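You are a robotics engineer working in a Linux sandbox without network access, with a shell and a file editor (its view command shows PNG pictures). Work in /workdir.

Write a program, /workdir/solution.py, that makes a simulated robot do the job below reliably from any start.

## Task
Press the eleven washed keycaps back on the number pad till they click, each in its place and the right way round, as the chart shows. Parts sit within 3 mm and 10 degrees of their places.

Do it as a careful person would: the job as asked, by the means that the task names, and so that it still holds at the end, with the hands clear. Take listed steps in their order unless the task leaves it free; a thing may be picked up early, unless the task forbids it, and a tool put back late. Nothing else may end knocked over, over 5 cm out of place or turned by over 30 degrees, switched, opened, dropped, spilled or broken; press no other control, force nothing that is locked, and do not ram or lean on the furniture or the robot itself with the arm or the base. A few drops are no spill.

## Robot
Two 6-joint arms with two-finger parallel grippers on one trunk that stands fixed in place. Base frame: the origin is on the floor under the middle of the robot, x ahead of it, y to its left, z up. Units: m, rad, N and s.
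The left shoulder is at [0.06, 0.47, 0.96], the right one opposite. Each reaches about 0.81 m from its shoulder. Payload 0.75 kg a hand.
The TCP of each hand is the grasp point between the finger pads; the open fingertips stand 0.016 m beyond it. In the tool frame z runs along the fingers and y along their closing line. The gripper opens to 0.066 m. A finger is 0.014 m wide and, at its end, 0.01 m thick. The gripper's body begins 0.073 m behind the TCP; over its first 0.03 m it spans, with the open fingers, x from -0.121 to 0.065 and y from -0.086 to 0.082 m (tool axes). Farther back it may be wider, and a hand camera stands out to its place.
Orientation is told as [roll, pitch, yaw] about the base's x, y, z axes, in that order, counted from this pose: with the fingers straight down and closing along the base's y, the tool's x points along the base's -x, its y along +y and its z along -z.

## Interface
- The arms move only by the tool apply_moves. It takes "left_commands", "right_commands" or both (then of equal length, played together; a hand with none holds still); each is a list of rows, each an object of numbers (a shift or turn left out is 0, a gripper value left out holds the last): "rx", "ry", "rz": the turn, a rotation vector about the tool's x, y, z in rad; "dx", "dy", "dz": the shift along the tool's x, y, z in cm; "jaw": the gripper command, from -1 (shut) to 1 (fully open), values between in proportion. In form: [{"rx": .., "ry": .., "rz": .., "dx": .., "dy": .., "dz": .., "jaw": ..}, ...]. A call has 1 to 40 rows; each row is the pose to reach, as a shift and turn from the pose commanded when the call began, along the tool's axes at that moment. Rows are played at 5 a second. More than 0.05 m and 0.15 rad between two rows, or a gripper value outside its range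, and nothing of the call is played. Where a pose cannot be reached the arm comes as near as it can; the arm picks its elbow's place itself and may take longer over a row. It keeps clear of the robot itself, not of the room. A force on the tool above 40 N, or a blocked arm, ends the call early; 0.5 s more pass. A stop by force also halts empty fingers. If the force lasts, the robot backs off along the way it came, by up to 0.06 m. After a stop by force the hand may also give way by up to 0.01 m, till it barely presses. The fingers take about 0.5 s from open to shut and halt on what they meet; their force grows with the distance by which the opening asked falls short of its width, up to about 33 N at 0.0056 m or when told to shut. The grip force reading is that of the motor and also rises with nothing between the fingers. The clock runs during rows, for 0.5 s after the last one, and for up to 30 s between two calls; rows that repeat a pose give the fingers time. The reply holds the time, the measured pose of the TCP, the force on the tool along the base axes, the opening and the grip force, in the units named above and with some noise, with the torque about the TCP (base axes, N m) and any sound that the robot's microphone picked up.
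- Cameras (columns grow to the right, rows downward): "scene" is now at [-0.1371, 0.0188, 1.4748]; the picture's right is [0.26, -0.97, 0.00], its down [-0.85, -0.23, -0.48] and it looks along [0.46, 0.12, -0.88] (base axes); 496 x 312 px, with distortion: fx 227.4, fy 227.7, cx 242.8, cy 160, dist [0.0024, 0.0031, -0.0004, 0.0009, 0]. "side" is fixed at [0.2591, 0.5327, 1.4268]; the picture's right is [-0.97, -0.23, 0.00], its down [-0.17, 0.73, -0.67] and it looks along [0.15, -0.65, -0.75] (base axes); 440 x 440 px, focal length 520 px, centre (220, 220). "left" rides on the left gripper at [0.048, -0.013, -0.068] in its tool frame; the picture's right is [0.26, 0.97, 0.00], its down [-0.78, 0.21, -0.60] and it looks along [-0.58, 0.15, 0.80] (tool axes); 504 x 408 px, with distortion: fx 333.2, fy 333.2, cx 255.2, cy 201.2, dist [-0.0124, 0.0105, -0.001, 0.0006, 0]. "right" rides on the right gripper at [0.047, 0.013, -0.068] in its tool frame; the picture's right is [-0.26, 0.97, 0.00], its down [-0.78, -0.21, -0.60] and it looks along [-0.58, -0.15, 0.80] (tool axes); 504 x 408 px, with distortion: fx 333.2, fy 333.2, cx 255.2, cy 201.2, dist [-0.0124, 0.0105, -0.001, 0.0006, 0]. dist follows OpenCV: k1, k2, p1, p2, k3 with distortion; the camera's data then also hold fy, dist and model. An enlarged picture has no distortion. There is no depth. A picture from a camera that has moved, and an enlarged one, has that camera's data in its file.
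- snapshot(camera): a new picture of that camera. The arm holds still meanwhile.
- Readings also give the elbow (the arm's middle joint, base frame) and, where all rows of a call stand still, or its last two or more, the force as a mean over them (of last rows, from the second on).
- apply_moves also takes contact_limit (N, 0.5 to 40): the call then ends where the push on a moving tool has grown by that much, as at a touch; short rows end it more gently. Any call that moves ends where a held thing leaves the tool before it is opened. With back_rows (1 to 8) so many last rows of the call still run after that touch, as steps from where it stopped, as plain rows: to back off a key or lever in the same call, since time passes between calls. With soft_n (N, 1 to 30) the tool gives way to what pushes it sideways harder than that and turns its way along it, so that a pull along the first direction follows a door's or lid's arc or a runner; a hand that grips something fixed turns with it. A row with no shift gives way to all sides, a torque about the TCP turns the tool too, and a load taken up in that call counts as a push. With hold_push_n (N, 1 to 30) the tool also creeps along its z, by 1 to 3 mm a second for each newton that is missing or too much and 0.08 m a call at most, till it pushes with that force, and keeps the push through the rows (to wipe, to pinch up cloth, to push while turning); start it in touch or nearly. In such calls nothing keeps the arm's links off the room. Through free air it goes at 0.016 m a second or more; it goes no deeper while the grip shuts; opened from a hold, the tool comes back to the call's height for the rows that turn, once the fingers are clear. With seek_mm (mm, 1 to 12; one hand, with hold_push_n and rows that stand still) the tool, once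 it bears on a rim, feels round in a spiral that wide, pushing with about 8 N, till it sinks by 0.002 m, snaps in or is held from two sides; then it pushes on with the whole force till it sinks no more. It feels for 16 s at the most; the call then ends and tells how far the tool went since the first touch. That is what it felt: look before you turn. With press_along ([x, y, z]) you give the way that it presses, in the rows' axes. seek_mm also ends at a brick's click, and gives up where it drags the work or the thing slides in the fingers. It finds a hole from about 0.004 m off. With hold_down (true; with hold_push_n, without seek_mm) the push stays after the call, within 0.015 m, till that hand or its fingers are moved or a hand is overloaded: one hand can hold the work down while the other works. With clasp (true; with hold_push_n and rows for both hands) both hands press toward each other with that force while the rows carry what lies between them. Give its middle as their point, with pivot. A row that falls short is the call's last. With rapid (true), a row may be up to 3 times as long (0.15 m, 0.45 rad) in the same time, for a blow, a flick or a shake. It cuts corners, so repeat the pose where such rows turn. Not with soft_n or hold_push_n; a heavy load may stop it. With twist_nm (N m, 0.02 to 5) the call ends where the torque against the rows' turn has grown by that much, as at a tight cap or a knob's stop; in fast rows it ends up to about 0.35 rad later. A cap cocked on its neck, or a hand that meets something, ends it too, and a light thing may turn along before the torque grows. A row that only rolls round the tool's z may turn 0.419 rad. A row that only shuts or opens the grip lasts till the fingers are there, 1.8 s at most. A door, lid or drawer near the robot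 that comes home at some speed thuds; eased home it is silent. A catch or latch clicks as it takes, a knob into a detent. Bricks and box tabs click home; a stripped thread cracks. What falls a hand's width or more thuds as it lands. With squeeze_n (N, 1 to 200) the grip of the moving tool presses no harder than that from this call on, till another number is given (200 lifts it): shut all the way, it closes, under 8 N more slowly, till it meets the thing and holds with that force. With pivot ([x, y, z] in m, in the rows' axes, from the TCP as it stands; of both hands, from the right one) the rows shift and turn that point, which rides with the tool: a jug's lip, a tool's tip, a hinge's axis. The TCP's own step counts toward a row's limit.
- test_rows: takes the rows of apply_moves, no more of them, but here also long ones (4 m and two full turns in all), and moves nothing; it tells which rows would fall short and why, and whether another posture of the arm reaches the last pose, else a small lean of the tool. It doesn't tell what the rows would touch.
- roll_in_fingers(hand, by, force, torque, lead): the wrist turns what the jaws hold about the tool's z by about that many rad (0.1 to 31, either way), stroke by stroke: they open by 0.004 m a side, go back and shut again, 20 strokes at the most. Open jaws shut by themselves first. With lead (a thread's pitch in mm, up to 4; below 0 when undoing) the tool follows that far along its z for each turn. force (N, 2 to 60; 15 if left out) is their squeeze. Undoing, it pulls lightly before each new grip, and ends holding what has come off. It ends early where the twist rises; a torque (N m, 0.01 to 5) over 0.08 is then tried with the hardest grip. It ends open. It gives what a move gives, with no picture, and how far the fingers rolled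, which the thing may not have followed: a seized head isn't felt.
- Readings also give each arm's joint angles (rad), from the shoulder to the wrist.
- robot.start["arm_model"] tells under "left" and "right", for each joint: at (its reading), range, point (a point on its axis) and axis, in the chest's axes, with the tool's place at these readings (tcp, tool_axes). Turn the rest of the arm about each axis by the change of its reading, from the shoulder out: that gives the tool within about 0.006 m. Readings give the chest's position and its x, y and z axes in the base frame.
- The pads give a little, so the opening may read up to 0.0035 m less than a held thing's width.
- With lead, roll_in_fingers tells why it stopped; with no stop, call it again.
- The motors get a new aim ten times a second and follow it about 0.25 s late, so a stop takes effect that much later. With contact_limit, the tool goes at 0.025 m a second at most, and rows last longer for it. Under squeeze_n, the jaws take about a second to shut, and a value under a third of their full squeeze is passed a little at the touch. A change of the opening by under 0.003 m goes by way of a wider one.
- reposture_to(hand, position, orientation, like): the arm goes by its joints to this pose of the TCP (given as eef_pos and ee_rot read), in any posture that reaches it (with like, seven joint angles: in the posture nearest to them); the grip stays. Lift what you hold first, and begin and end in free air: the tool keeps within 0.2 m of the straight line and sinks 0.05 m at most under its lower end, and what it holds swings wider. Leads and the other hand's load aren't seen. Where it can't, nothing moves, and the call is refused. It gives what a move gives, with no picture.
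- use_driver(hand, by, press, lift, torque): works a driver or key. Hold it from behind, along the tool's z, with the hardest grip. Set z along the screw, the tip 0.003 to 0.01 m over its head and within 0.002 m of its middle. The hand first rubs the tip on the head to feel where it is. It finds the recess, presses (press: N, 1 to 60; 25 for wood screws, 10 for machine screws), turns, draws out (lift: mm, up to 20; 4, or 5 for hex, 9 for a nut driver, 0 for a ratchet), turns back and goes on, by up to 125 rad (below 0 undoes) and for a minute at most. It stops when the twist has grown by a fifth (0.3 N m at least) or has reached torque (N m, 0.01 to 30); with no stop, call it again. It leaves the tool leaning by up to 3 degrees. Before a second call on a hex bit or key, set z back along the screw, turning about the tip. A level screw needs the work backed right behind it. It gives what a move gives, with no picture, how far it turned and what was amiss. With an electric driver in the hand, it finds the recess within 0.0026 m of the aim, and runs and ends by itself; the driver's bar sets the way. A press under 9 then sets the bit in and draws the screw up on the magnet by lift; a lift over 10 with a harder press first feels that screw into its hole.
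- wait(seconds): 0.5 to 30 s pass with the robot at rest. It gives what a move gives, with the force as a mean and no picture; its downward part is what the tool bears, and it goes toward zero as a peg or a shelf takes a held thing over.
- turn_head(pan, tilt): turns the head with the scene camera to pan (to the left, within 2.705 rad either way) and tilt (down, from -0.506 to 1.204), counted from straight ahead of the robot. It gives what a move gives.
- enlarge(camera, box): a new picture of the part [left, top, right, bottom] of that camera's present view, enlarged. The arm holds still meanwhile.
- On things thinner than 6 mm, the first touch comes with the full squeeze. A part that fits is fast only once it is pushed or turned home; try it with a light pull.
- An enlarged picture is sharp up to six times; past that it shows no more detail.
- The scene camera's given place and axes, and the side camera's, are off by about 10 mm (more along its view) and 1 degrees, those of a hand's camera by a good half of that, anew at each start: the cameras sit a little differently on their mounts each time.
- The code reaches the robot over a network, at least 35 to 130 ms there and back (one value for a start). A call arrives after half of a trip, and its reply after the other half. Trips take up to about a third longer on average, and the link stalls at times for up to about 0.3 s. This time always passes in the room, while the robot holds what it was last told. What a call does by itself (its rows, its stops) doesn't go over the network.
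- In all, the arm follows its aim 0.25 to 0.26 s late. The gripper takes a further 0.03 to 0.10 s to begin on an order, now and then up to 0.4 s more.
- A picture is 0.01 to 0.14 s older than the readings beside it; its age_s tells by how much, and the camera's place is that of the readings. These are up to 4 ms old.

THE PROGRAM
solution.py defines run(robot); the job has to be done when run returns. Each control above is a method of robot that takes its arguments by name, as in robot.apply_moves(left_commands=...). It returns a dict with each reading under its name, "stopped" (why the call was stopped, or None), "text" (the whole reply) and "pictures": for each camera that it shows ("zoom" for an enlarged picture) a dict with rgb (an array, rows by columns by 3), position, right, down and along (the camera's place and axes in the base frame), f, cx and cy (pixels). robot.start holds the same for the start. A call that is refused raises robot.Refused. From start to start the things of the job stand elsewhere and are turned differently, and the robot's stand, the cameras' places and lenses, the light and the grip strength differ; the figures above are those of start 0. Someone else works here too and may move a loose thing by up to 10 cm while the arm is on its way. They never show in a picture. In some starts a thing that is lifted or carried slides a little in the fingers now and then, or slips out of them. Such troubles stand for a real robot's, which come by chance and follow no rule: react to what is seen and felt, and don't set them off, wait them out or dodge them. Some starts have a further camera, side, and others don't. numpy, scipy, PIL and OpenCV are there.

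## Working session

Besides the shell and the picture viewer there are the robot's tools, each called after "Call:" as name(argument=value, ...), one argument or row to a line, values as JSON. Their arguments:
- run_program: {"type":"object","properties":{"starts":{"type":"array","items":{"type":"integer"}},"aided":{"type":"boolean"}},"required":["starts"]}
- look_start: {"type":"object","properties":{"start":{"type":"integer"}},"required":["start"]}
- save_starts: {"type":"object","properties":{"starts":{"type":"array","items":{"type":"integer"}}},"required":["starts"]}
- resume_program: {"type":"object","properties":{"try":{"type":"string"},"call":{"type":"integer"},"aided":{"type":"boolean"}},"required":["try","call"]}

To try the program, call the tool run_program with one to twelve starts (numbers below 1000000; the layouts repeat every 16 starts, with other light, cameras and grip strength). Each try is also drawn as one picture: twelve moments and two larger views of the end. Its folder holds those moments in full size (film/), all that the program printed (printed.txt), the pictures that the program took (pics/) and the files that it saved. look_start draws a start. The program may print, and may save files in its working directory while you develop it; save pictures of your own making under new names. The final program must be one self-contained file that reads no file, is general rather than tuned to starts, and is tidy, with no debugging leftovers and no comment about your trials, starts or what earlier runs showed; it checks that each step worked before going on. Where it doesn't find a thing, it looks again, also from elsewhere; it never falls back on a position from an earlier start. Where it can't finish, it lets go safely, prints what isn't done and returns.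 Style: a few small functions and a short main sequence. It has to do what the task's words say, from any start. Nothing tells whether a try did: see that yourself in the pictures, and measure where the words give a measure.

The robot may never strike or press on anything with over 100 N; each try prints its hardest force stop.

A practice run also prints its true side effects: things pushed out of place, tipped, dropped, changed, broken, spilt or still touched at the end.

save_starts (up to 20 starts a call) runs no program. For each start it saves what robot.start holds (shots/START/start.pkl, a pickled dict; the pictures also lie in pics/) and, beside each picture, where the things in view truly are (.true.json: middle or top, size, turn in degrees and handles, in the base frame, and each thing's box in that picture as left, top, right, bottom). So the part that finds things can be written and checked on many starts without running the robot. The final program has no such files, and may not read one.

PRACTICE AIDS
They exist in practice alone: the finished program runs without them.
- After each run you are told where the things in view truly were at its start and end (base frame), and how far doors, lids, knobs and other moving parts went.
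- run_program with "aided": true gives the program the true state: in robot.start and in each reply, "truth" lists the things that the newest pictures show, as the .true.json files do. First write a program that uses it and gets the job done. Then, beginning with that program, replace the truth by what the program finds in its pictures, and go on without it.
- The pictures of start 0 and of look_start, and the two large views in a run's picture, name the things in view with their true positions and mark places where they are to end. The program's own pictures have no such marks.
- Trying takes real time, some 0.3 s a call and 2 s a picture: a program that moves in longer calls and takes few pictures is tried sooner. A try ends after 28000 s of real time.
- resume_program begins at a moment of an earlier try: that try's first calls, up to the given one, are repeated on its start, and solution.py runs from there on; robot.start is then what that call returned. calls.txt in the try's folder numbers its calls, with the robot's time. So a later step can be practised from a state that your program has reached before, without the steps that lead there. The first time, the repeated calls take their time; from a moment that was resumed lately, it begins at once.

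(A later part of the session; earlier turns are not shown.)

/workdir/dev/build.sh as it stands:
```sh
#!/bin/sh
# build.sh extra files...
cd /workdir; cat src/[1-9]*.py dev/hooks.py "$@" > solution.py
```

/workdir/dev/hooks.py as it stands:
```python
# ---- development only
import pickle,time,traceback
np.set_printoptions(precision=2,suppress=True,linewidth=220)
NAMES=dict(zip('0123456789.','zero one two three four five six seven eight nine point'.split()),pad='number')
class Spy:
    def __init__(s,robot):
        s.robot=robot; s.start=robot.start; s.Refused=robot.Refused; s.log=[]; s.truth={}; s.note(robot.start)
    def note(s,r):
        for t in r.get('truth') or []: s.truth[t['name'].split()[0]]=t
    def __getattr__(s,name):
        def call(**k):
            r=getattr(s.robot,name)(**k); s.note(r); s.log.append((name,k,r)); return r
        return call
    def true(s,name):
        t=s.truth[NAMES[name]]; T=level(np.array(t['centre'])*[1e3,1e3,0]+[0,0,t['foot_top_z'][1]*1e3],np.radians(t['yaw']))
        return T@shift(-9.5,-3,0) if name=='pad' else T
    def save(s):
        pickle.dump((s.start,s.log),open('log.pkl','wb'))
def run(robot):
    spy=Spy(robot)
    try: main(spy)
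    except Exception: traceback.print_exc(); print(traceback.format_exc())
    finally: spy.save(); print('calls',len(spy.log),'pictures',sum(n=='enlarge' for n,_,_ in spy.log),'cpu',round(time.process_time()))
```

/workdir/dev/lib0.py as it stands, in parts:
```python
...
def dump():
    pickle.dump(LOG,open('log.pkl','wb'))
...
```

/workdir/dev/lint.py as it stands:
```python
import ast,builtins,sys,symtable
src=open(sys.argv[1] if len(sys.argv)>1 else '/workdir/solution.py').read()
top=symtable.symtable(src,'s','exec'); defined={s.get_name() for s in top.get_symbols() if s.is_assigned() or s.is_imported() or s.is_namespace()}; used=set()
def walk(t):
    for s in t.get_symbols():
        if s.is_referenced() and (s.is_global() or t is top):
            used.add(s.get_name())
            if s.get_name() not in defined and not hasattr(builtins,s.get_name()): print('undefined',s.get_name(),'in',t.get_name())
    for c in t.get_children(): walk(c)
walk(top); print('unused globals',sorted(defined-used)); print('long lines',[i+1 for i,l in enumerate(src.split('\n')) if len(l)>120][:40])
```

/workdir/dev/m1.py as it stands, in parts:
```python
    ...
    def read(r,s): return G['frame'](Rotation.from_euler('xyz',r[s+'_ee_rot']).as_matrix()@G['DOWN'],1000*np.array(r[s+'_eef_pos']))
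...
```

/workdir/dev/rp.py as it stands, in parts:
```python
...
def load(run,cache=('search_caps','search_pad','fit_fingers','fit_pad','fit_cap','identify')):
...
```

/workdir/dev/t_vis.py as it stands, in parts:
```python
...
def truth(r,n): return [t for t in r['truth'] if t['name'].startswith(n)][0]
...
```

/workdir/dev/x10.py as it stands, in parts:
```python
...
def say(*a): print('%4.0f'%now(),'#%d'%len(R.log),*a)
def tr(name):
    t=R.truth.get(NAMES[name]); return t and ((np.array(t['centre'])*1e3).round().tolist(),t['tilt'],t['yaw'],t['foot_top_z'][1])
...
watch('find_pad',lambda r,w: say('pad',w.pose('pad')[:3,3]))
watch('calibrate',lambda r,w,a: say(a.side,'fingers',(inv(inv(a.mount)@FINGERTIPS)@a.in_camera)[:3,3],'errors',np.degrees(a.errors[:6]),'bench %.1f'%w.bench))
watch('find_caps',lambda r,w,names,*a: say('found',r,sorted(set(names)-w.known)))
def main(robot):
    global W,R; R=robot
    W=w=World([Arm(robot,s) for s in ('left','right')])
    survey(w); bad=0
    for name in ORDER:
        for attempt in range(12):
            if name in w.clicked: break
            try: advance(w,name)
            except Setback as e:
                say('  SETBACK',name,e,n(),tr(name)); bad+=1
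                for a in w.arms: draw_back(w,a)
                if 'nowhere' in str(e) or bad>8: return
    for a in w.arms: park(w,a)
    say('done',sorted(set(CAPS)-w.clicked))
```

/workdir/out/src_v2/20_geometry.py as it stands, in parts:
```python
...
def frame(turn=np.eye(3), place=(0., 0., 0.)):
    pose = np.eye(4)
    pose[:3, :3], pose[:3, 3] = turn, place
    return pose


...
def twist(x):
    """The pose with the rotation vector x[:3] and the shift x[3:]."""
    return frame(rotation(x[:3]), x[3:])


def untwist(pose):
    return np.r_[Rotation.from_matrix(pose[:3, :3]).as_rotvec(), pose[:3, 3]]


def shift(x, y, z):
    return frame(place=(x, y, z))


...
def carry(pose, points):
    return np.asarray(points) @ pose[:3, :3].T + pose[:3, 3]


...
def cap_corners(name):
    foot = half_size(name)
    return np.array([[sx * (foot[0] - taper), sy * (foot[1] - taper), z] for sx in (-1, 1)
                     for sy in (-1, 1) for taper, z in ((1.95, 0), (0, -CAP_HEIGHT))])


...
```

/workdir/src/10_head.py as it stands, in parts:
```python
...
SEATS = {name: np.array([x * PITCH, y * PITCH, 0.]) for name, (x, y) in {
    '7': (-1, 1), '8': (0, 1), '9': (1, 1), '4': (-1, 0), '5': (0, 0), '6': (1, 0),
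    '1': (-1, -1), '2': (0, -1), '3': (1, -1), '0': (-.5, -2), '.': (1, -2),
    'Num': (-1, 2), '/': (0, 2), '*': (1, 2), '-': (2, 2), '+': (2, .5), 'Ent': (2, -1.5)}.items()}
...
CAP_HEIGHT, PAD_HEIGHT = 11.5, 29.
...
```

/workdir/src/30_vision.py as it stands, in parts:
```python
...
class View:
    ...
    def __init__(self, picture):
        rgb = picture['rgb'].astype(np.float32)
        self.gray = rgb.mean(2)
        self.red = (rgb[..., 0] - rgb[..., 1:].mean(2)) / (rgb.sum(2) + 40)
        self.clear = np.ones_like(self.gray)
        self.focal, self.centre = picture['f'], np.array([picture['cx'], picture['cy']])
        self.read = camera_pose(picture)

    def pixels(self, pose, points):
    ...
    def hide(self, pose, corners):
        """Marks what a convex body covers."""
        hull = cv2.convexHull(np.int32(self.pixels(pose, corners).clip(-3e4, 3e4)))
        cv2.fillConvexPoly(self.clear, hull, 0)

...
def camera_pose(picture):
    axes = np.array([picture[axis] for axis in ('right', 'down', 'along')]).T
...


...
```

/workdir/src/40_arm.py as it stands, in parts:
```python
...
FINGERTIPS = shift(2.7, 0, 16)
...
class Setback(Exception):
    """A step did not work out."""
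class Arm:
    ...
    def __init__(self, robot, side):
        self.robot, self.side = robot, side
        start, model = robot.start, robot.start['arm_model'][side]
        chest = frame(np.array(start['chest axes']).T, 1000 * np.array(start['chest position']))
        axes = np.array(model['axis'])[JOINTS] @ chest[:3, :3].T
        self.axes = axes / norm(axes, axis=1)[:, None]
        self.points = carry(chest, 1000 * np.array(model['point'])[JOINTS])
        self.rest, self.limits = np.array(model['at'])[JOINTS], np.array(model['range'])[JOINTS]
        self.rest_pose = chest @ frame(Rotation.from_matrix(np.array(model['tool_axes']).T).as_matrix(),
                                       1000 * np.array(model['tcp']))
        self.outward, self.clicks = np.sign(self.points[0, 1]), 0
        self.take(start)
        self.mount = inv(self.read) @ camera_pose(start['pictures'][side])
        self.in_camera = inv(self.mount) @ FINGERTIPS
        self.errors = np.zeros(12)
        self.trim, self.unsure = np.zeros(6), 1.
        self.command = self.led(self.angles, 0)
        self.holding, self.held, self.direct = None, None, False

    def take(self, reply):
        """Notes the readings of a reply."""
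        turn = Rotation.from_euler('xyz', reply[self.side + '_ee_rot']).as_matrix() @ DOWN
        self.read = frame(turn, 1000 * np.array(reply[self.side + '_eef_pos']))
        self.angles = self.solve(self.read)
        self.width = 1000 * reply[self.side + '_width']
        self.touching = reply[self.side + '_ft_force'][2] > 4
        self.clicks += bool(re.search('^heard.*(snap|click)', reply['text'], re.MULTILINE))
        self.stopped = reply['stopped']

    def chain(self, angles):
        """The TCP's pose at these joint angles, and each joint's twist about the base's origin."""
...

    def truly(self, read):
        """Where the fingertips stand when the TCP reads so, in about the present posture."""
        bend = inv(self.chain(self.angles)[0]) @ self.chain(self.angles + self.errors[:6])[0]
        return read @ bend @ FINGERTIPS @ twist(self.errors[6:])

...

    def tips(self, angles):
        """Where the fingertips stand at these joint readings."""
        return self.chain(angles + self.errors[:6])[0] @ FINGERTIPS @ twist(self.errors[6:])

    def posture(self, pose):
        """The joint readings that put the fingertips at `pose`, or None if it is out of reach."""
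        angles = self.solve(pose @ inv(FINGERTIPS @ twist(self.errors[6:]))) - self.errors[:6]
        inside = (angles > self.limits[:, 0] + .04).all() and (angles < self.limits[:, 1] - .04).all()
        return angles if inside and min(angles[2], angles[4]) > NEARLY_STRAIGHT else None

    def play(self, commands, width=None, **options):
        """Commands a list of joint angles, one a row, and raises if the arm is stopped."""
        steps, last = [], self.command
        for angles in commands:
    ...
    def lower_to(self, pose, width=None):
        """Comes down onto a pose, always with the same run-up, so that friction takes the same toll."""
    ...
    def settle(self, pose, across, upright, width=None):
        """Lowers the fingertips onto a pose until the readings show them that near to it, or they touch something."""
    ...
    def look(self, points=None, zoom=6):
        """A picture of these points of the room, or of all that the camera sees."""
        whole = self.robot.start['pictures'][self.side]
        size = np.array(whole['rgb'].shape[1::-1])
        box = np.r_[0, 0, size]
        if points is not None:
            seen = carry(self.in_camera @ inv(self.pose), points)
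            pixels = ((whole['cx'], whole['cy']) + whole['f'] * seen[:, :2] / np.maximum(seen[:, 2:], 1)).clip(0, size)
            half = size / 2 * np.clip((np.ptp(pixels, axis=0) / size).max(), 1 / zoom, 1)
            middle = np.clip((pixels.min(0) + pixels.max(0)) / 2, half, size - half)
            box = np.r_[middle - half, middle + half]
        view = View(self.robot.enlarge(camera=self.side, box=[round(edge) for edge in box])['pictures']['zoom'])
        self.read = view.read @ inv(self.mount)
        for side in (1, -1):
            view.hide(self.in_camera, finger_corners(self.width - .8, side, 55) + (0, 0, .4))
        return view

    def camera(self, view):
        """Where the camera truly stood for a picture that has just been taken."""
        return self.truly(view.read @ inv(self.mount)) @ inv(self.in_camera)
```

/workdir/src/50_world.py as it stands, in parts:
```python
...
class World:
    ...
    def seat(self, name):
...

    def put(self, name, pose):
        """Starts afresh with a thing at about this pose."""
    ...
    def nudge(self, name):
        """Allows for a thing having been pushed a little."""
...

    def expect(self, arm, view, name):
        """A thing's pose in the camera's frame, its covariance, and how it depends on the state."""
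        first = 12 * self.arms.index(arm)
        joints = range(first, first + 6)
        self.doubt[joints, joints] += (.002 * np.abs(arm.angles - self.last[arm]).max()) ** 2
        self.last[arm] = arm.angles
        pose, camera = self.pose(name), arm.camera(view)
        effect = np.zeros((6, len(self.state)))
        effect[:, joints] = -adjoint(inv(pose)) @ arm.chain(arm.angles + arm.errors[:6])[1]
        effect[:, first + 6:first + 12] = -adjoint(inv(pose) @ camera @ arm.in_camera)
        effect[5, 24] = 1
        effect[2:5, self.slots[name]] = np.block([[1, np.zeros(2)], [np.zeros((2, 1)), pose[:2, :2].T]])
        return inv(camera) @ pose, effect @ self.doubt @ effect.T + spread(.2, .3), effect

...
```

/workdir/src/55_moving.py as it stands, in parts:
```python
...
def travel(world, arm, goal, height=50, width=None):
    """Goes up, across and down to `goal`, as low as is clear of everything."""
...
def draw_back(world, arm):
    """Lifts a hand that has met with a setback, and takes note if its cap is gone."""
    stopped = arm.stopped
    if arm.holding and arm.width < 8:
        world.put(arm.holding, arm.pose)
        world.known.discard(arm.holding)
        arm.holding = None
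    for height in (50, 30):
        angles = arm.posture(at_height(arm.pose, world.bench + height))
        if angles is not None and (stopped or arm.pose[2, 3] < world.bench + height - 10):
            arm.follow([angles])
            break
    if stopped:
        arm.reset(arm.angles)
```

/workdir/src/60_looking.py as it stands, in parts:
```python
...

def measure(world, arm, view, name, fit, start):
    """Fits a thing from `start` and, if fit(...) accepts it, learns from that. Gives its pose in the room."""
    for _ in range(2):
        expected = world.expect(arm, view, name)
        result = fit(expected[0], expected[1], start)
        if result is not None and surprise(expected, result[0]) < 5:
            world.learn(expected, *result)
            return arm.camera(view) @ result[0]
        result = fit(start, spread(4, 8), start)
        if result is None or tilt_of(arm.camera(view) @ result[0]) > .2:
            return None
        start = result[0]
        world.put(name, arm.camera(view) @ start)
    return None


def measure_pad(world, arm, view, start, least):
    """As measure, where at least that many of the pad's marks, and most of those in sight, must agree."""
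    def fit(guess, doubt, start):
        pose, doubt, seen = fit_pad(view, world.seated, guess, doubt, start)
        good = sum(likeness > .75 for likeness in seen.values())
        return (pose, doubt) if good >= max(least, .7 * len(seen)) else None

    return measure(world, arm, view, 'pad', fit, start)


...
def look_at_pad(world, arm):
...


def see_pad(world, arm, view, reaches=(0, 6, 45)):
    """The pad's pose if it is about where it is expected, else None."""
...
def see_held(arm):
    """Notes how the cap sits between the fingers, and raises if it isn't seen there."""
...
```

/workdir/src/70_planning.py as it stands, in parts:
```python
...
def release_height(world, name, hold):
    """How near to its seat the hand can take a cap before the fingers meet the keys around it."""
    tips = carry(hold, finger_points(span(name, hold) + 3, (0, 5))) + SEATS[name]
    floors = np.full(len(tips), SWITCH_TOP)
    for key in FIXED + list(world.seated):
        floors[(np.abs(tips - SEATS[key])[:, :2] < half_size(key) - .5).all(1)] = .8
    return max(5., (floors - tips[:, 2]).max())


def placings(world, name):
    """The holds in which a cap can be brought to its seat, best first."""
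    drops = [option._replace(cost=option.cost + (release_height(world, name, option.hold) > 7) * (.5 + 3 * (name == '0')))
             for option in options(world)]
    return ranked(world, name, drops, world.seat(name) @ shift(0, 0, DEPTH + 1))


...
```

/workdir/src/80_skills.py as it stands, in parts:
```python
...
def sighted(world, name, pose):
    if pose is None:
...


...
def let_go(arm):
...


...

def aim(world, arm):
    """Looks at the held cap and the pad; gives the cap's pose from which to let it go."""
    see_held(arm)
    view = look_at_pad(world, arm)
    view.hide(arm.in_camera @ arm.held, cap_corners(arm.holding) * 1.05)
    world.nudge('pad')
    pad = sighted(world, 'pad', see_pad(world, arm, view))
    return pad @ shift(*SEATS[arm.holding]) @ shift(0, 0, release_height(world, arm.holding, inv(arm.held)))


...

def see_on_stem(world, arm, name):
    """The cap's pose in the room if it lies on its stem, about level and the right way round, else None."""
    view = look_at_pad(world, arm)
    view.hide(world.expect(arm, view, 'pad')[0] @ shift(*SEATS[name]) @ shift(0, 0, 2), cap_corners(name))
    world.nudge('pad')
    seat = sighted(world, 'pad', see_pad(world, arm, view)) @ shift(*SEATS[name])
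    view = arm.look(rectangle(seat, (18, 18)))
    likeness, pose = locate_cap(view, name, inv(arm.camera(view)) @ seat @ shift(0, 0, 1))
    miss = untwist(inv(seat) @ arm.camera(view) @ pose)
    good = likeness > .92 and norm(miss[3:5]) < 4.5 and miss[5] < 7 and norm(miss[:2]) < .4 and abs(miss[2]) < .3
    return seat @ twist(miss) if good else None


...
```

```bash
cd /workdir && cat dev/lg.py dev/mont.py; ls runs/020_start4 runs/020_start4/pics | head -20; python3 - <<'E'
import pickle,sys
sys.path.insert(0,'dev')
from mont import mont
start,log=pickle.load(open('runs/020_start4/log.pkl','rb'))
P=[(i,r['pictures']['zoom']['rgb']) for i,(n,k,r) in enumerate(log) if n=='enlarge' and 420<i<445]
print([i for i,_ in P])
import cv2,numpy as np
ims=[p for _,p in P[:6]]
print(ims[0].shape)
out=np.vstack([np.hstack([cv2.resize(p,(504,408)) for p in ims[k:k+3]]) for k in (0,3)])
cv2.imwrite('out/m.png',out[...,::-1])
for t in log[426][2].get('truth') or log[425][2]['truth']: 
    if 'two' in t['name']: print(t)
E
```

```text
"""lg.py run t0 t1 [out.png]: calls of a run between two times, and a montage of their pictures"""
import sys,pickle,numpy as np,cv2
np.set_printoptions(precision=1,suppress=True,linewidth=200)
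run,t0,t1=sys.argv[1],float(sys.argv[2]),float(sys.argv[3])
start,log=pickle.load(open(f'runs/{run}/log.pkl','rb'))
t=0; ims=[]
for i,(n,k,r) in enumerate(log):
    t=r.get('t',t)
    if not t0<=t<=t1: continue
    if n=='enlarge':
        im=r['pictures']['zoom']['rgb'].copy(); cv2.putText(im,f'{i} t{t:.0f}',(4,18),0,.6,(255,255,0),2); ims.append(im); print(i,'pic',k['camera'],k['box']); continue
    s='left' if 'left_commands' in k or k.get('hand')=='left' else 'right'
    print(i,'%.1f'%t,n[:5],s[0],len(k.get(s+'_commands',[])),np.array(r[s+'_eef_pos'])*1e3,np.degrees(r[s+'_ee_rot']),'F',np.array(r[s+'_ft_force']),'w %.1f'%(1e3*r[s+'_width']),r[s+'_finger_force'],r['stopped'] or '',[l for l in r['text'].split('\n') if l.startswith('heard')] or '')
if len(sys.argv)>4 and ims:
    ims=ims[:12]; c=min(len(ims),4 if len(ims)>6 else 3); h,w=ims[0].shape[:2]
    ims=[cv2.resize(im,(w,h)) for im in ims]; ims+= [ims[0]*0]*(-len(ims)%c)
    cv2.imwrite(sys.argv[4],np.vstack([np.hstack(ims[i:i+c]) for i in range(0,len(ims),c)])[...,::-1])
import sys,cv2,numpy as np
def mont(ims,cols,labels=None):
    H=max(i.shape[0] for i in ims); W=max(i.shape[1] for i in ims)
    rows=(len(ims)+cols-1)//cols
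    out=np.zeros((H*rows,W*cols,3),np.uint8)
    for k,i in enumerate(ims):
        if i.ndim==2: i=cv2.cvtColor(i,cv2.COLOR_GRAY2BGR)
        y,x=k//cols*H,k%cols*W
        out[y:y+i.shape[0],x:x+i.shape[1]]=i
        if labels: cv2.putText(out,str(labels[k]),(x+3,y+14),0,.45,(0,255,255),1)
    return out
if __name__=='__main__':
    cv2.imwrite(sys.argv[1],mont([cv2.imread(f) for f in sys.argv[3:]],int(sys.argv[2]),[f.split('/')[-1] for f in sys.argv[3:]]))
runs/020_start4:
calls.txt
film
film.png
log.pkl
pics
printed.txt
solution.py

runs/020_start4/pics:
000_left.json
000_left.png
000_right.json
000_right.png
000_scene.json
000_scene.png
000_side.json
000_side.png
005_zoom.json
005_zoom.png
[423, 424, 432, 433, 435, 437, 439, 443]
(408, 504, 3)
{'name': 'two keycap', 'centre': [0.36, 0.028, 0.763], 'size': [0.018, 0.018, 0.012], 'yaw': -92.0, 'tilt': 42, 'foot_top_z': [0.752, 0.773]}
```

View /workdir/out/m.png

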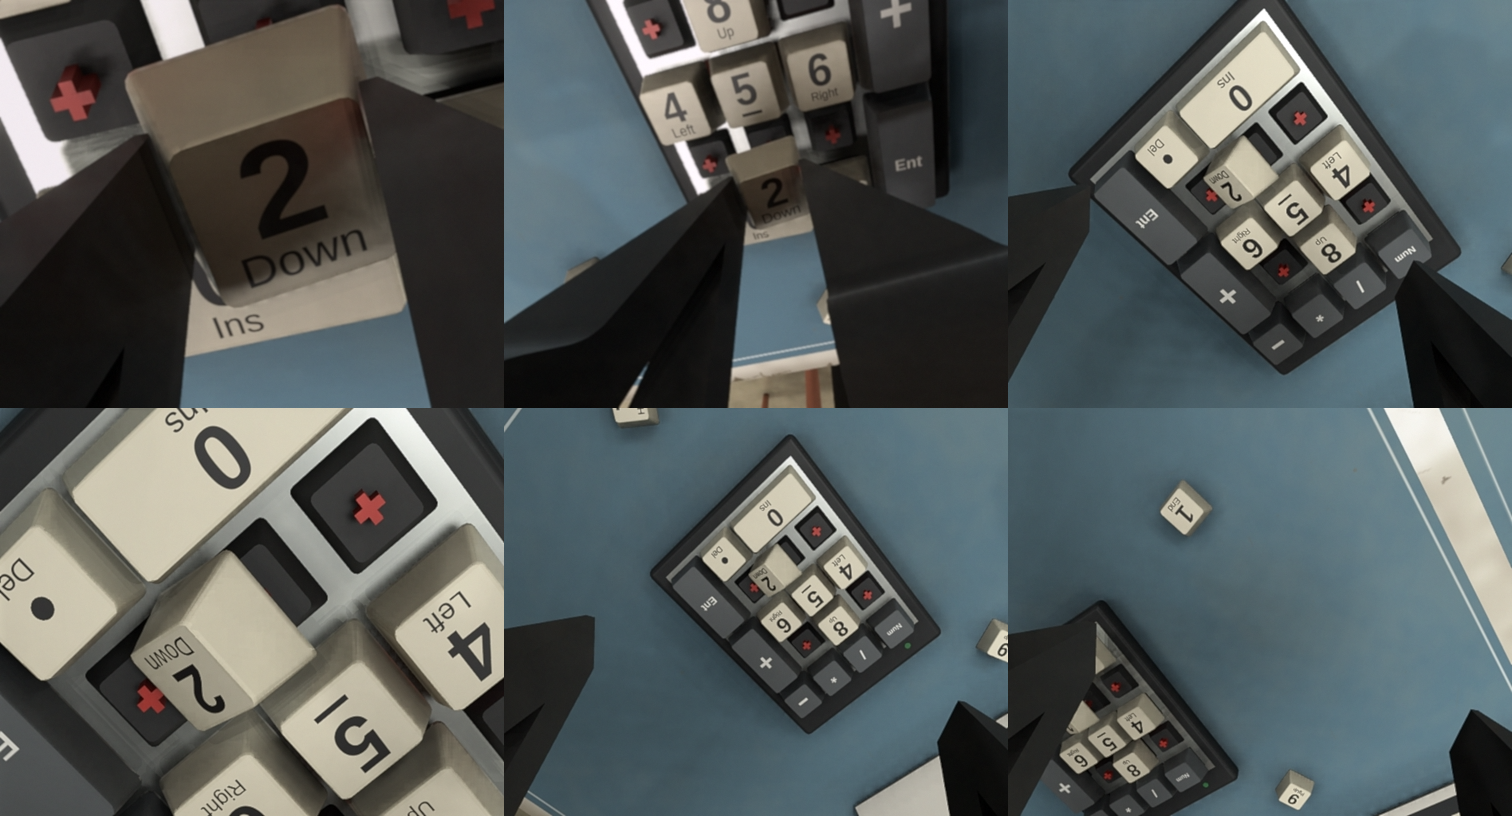

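```bash
cd /workdir && cp -r src out/src_v3 && python3 - <<'E'
import re
def sub(path,old,new,count=1):
    s=open(path).read(); assert old in s,(path,old); open(path,'w').write(s.replace(old,new) if count==0 else s.replace(old,new,count))
sub('src/30_vision.py',"        self.read = camera_pose(picture)\n","")
sub('src/40_arm.py',"""        self.mount = inv(self.read) @ camera_pose(start['pictures'][side])
        self.in_camera = inv(self.mount) @ FINGERTIPS
""","""        self.in_camera = inv(camera_pose(start['pictures'][side])) @ self.read @ FINGERTIPS
""")
sub('src/40_arm.py',"""        self.read = frame(turn, 1000 * np.array(reply[self.side + '_eef_pos']))
""","""        self.read = frame(turn, 1000 * np.array(reply[self.side + '_eef_pos']))
""")
s=open('src/40_arm.py').read()
a=s.index("    def truly(self, read):"); b=s.index("    def posture(self, pose):")
s=s[:a]+'''    def tips(self, angles):
        """Where the fingertips stand at these joint readings."""
        return self.chain(angles + self.errors[:6])[0] @ FINGERTIPS @ twist(self.errors[6:])

    @property
    def pose(self):
        return self.read @ inv(self.chain(self.angles)[0]) @ self.tips(self.angles)

    @property
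    def camera(self):
        return self.pose @ inv(self.in_camera)

'''+s[b:]
s=s.replace("        self.read = view.read @ inv(self.mount)\n","")
a=s.index("\n    def camera(self, view):"); s=s[:a]+"\n"
s=s.replace("seen = carry(self.in_camera @ inv(self.pose), points)","seen = carry(inv(self.camera), points)")
open('src/40_arm.py','w').write(s)
for f in ('50_world','60_looking','80_skills'):
    p=f'src/{f}.py'; s=open(p).read()
    s=s.replace('arm.camera(view)','arm.camera').replace('expect(arm, view, ','expect(arm, ').replace('expect(self, arm, view, ','expect(self, arm, ')
    open(p,'w').write(s)
sub('src/60_looking.py',"def measure(world, arm, view, name, fit, start):","def measure(world, arm, name, fit, start):")
sub('src/60_looking.py',"measure(world, arm, view, 'pad', fit, start)","measure(world, arm, 'pad', fit, start)")
sub('src/60_looking.py',"measure(world, arm, view, name, fit, start)","measure(world, arm, name, fit, start)")
sub('src/55_moving.py',"if arm.holding and arm.width < 8:","if arm.holding and (arm.width < 8 or 'left the tool' in str(stopped)):")
sub('src/70_planning.py',"return max(5., (floors","return max(6.5, (floors")
s=open('src/80_skills.py').read()
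a=s.index("def aim(world, arm):"); b=s.index("def see_on_stem(")
s=s[:a]+'''def over_seat(world, arm, pad, rise=0):
    """The hand's pose from which to let its cap go: with the cap level, or as nearly as the arm can."""
    foot = shift(0, 0, -CAP_HEIGHT)
    goal = pad @ shift(*SEATS[arm.holding]) @ shift(0, 0, release_height(world, arm.holding, inv(arm.held)) + rise)
    for tilt in sorted(product(np.radians([0, 3, -3, 6, -6, 10, -10]), repeat=2), key=norm):
        pose = goal @ foot @ twist([*tilt, 0, 0, 0, 0]) @ inv(arm.held @ foot)
        if arm.posture(pose) is not None:
            return pose
    raise Setback('out of reach')


def aim(world, arm):
    """Looks at the held cap and at the pad, and gives the pad's pose."""
    see_held(arm)
    view = look_at_pad(world, arm)
    view.hide(arm.in_camera @ arm.held, cap_corners(arm.holding) * 1.05)
    world.nudge('pad')
    return sighted(world, 'pad', see_pad(world, arm, view))


def set_on_stem(world, arm):
    """Lets the held cap go close over its stem."""
    name, arm.direct = arm.holding, False
    travel(world, arm, over_seat(world, arm, world.pose('pad'), 16), 42)
    pad = aim(world, arm)
    for rise in (10, 5):
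        arm.lower_to(over_seat(world, arm, pad, rise))
    pad = aim(world, arm)
    for slack in (1, 1.2, 1.4, 1.6):
        arm.settle(over_seat(world, arm, pad), .9 * slack, 1.8)
        pad = aim(world, arm)
        foot = arm.held @ shift(0, 0, -CAP_HEIGHT)
        miss = untwist(inv(over_seat(world, arm, pad) @ foot) @ arm.pose @ foot)
        if norm(miss[3:5]) < 1.3 * slack and miss[5] < 2.5 * slack and norm(miss[:3]) < .08 * slack:
            let_go(arm)
            world.put(name, world.seat(name))
            world.known.discard(name)
            return
    raise Setback('the cap does not come to rest over its stem')


'''+s[b:]
open('src/80_skills.py','w').write(s)
sub('src/70_planning.py',"> 7) * (.5","> 8) * (.5")
sub('dev/x10.py',"(inv(inv(a.mount)@FINGERTIPS)@a.in_camera)[:3,3]","a.in_camera[:3,3]")
sub('dev/x10.py',"""                for a in w.arms: draw_back(w,a)
""","""                for a in w.arms:
                    try: draw_back(w,a)
                    except Setback as e2: say('  SETBACK2',e2); draw_back(w,a)
                t=R.truth.get(NAMES[name])
                if 'left the tool' in str(e)+str(a.stopped) and t and (t['tilt']>10 or t['foot_top_z'][1]>.76): say('ASTRAY',tr(name)); return
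""")
sub('dev/x10.py',"bad>8","bad>12")
E
grep -n "camera" src/*.py | grep -v in_camera | cut -c1-150 | head -40; dev/build.sh dev/x10.py; python3 dev/lint.py
```

```text
src/30_vision.py:48:    """One picture without distortion. Its methods take a thing's pose in the camera's frame."""
src/30_vision.py:76:def camera_pose(picture):
src/30_vision.py:248:    """The hand's pose in its camera's frame, from (view, opening) pairs that show the dark fingers."""
src/40_arm.py:16:    """One arm with its hand camera. Poses are those of the fingertips as they truly stand."""
src/40_arm.py:81:    def camera(self):
src/40_arm.py:195:        """A picture of these points of the room, or of all that the camera sees."""
src/40_arm.py:200:            seen = carry(inv(self.camera), points)
src/40_arm.py:205:        view = View(self.robot.enlarge(camera=self.side, box=[round(edge) for edge in box])['pictures']['zoom'])
src/50_world.py:53:        """A thing's pose in the camera's frame, its covariance, and how it depends on the state."""
src/50_world.py:58:        pose, camera = self.pose(name), arm.camera
src/50_world.py:64:        return inv(camera) @ pose, effect @ self.doubt @ effect.T + spread(.2, .3), effect
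src/55_moving.py:53:    """Takes the hand's camera to about that distance from a point; tells whether it could."""
src/60_looking.py:13:            return arm.camera @ result[0]
src/60_looking.py:15:        if result is None or tilt_of(arm.camera @ result[0]) > .2:
src/60_looking.py:18:        world.put(name, arm.camera @ start)
src/60_looking.py:98:    for _, _, rough in search_caps(view, inv(arm.camera) @ shift(*point), 105, names, ALL_ROUND, 20, .66)[:8]:
src/60_looking.py:100:        if likeness > .95 and world.heights(carry(arm.camera @ pose, [(0, 0, 0)]), CAPS)[0] > 0:
src/60_looking.py:102:                world.put(name, arm.camera @ pose)
src/60_looking.py:107:    """Takes a camera over the bench, from `around` outward and then again from other sides; yields (arm, point)."""
src/60_looking.py:136:        camera = arm.camera
src/60_looking.py:137:        ray = (pose - camera)[:3, 3] / (pose - camera)[2, 3]
src/60_looking.py:138:        planes = [inv(camera) @ shift(*pose[:3, 3] + ray * (point[2] + 20 * step - pose[2, 3]))
src/60_looking.py:142:        pose = camera @ start
src/60_looking.py:146:    world.put('pad', camera @ start)
src/60_looking.py:164:    """Measures where the fingers are in the camera; the brightest of several pictures shows them on a light ground."""
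src/80_skills.py:110:    likeness, pose = locate_cap(view, name, inv(arm.camera) @ seat @ shift(0, 0, 1))
src/80_skills.py:111:    miss = untwist(inv(seat) @ arm.camera @ pose)
undefined R in now
undefined R in say
undefined R in tr
undefined W in holder
undefined W in let_go
undefined R in lambda
undefined R in main
unused globals ['run']
long lines [465, 469, 612, 939, 960, 1035, 1090, 1112, 1143, 1286, 1366, 1374, 1378, 1382, 1394, 1398, 1400, 1402, 1418]
```

```bash
cd /workdir && cat >> dev/x10.py <<'E'
_main=main
def main(robot):
    try: _main(robot)
    finally:
        for a in W.arms: a.robot=None
        pickle.dump(({k:v for k,v in vars(W).items() if k not in ('arms','last')},[vars(a) for a in W.arms],robot.start,robot.truth),open('world.pkl','wb'))
E
dev/build.sh dev/x10.py
```

```text
(no output)
```

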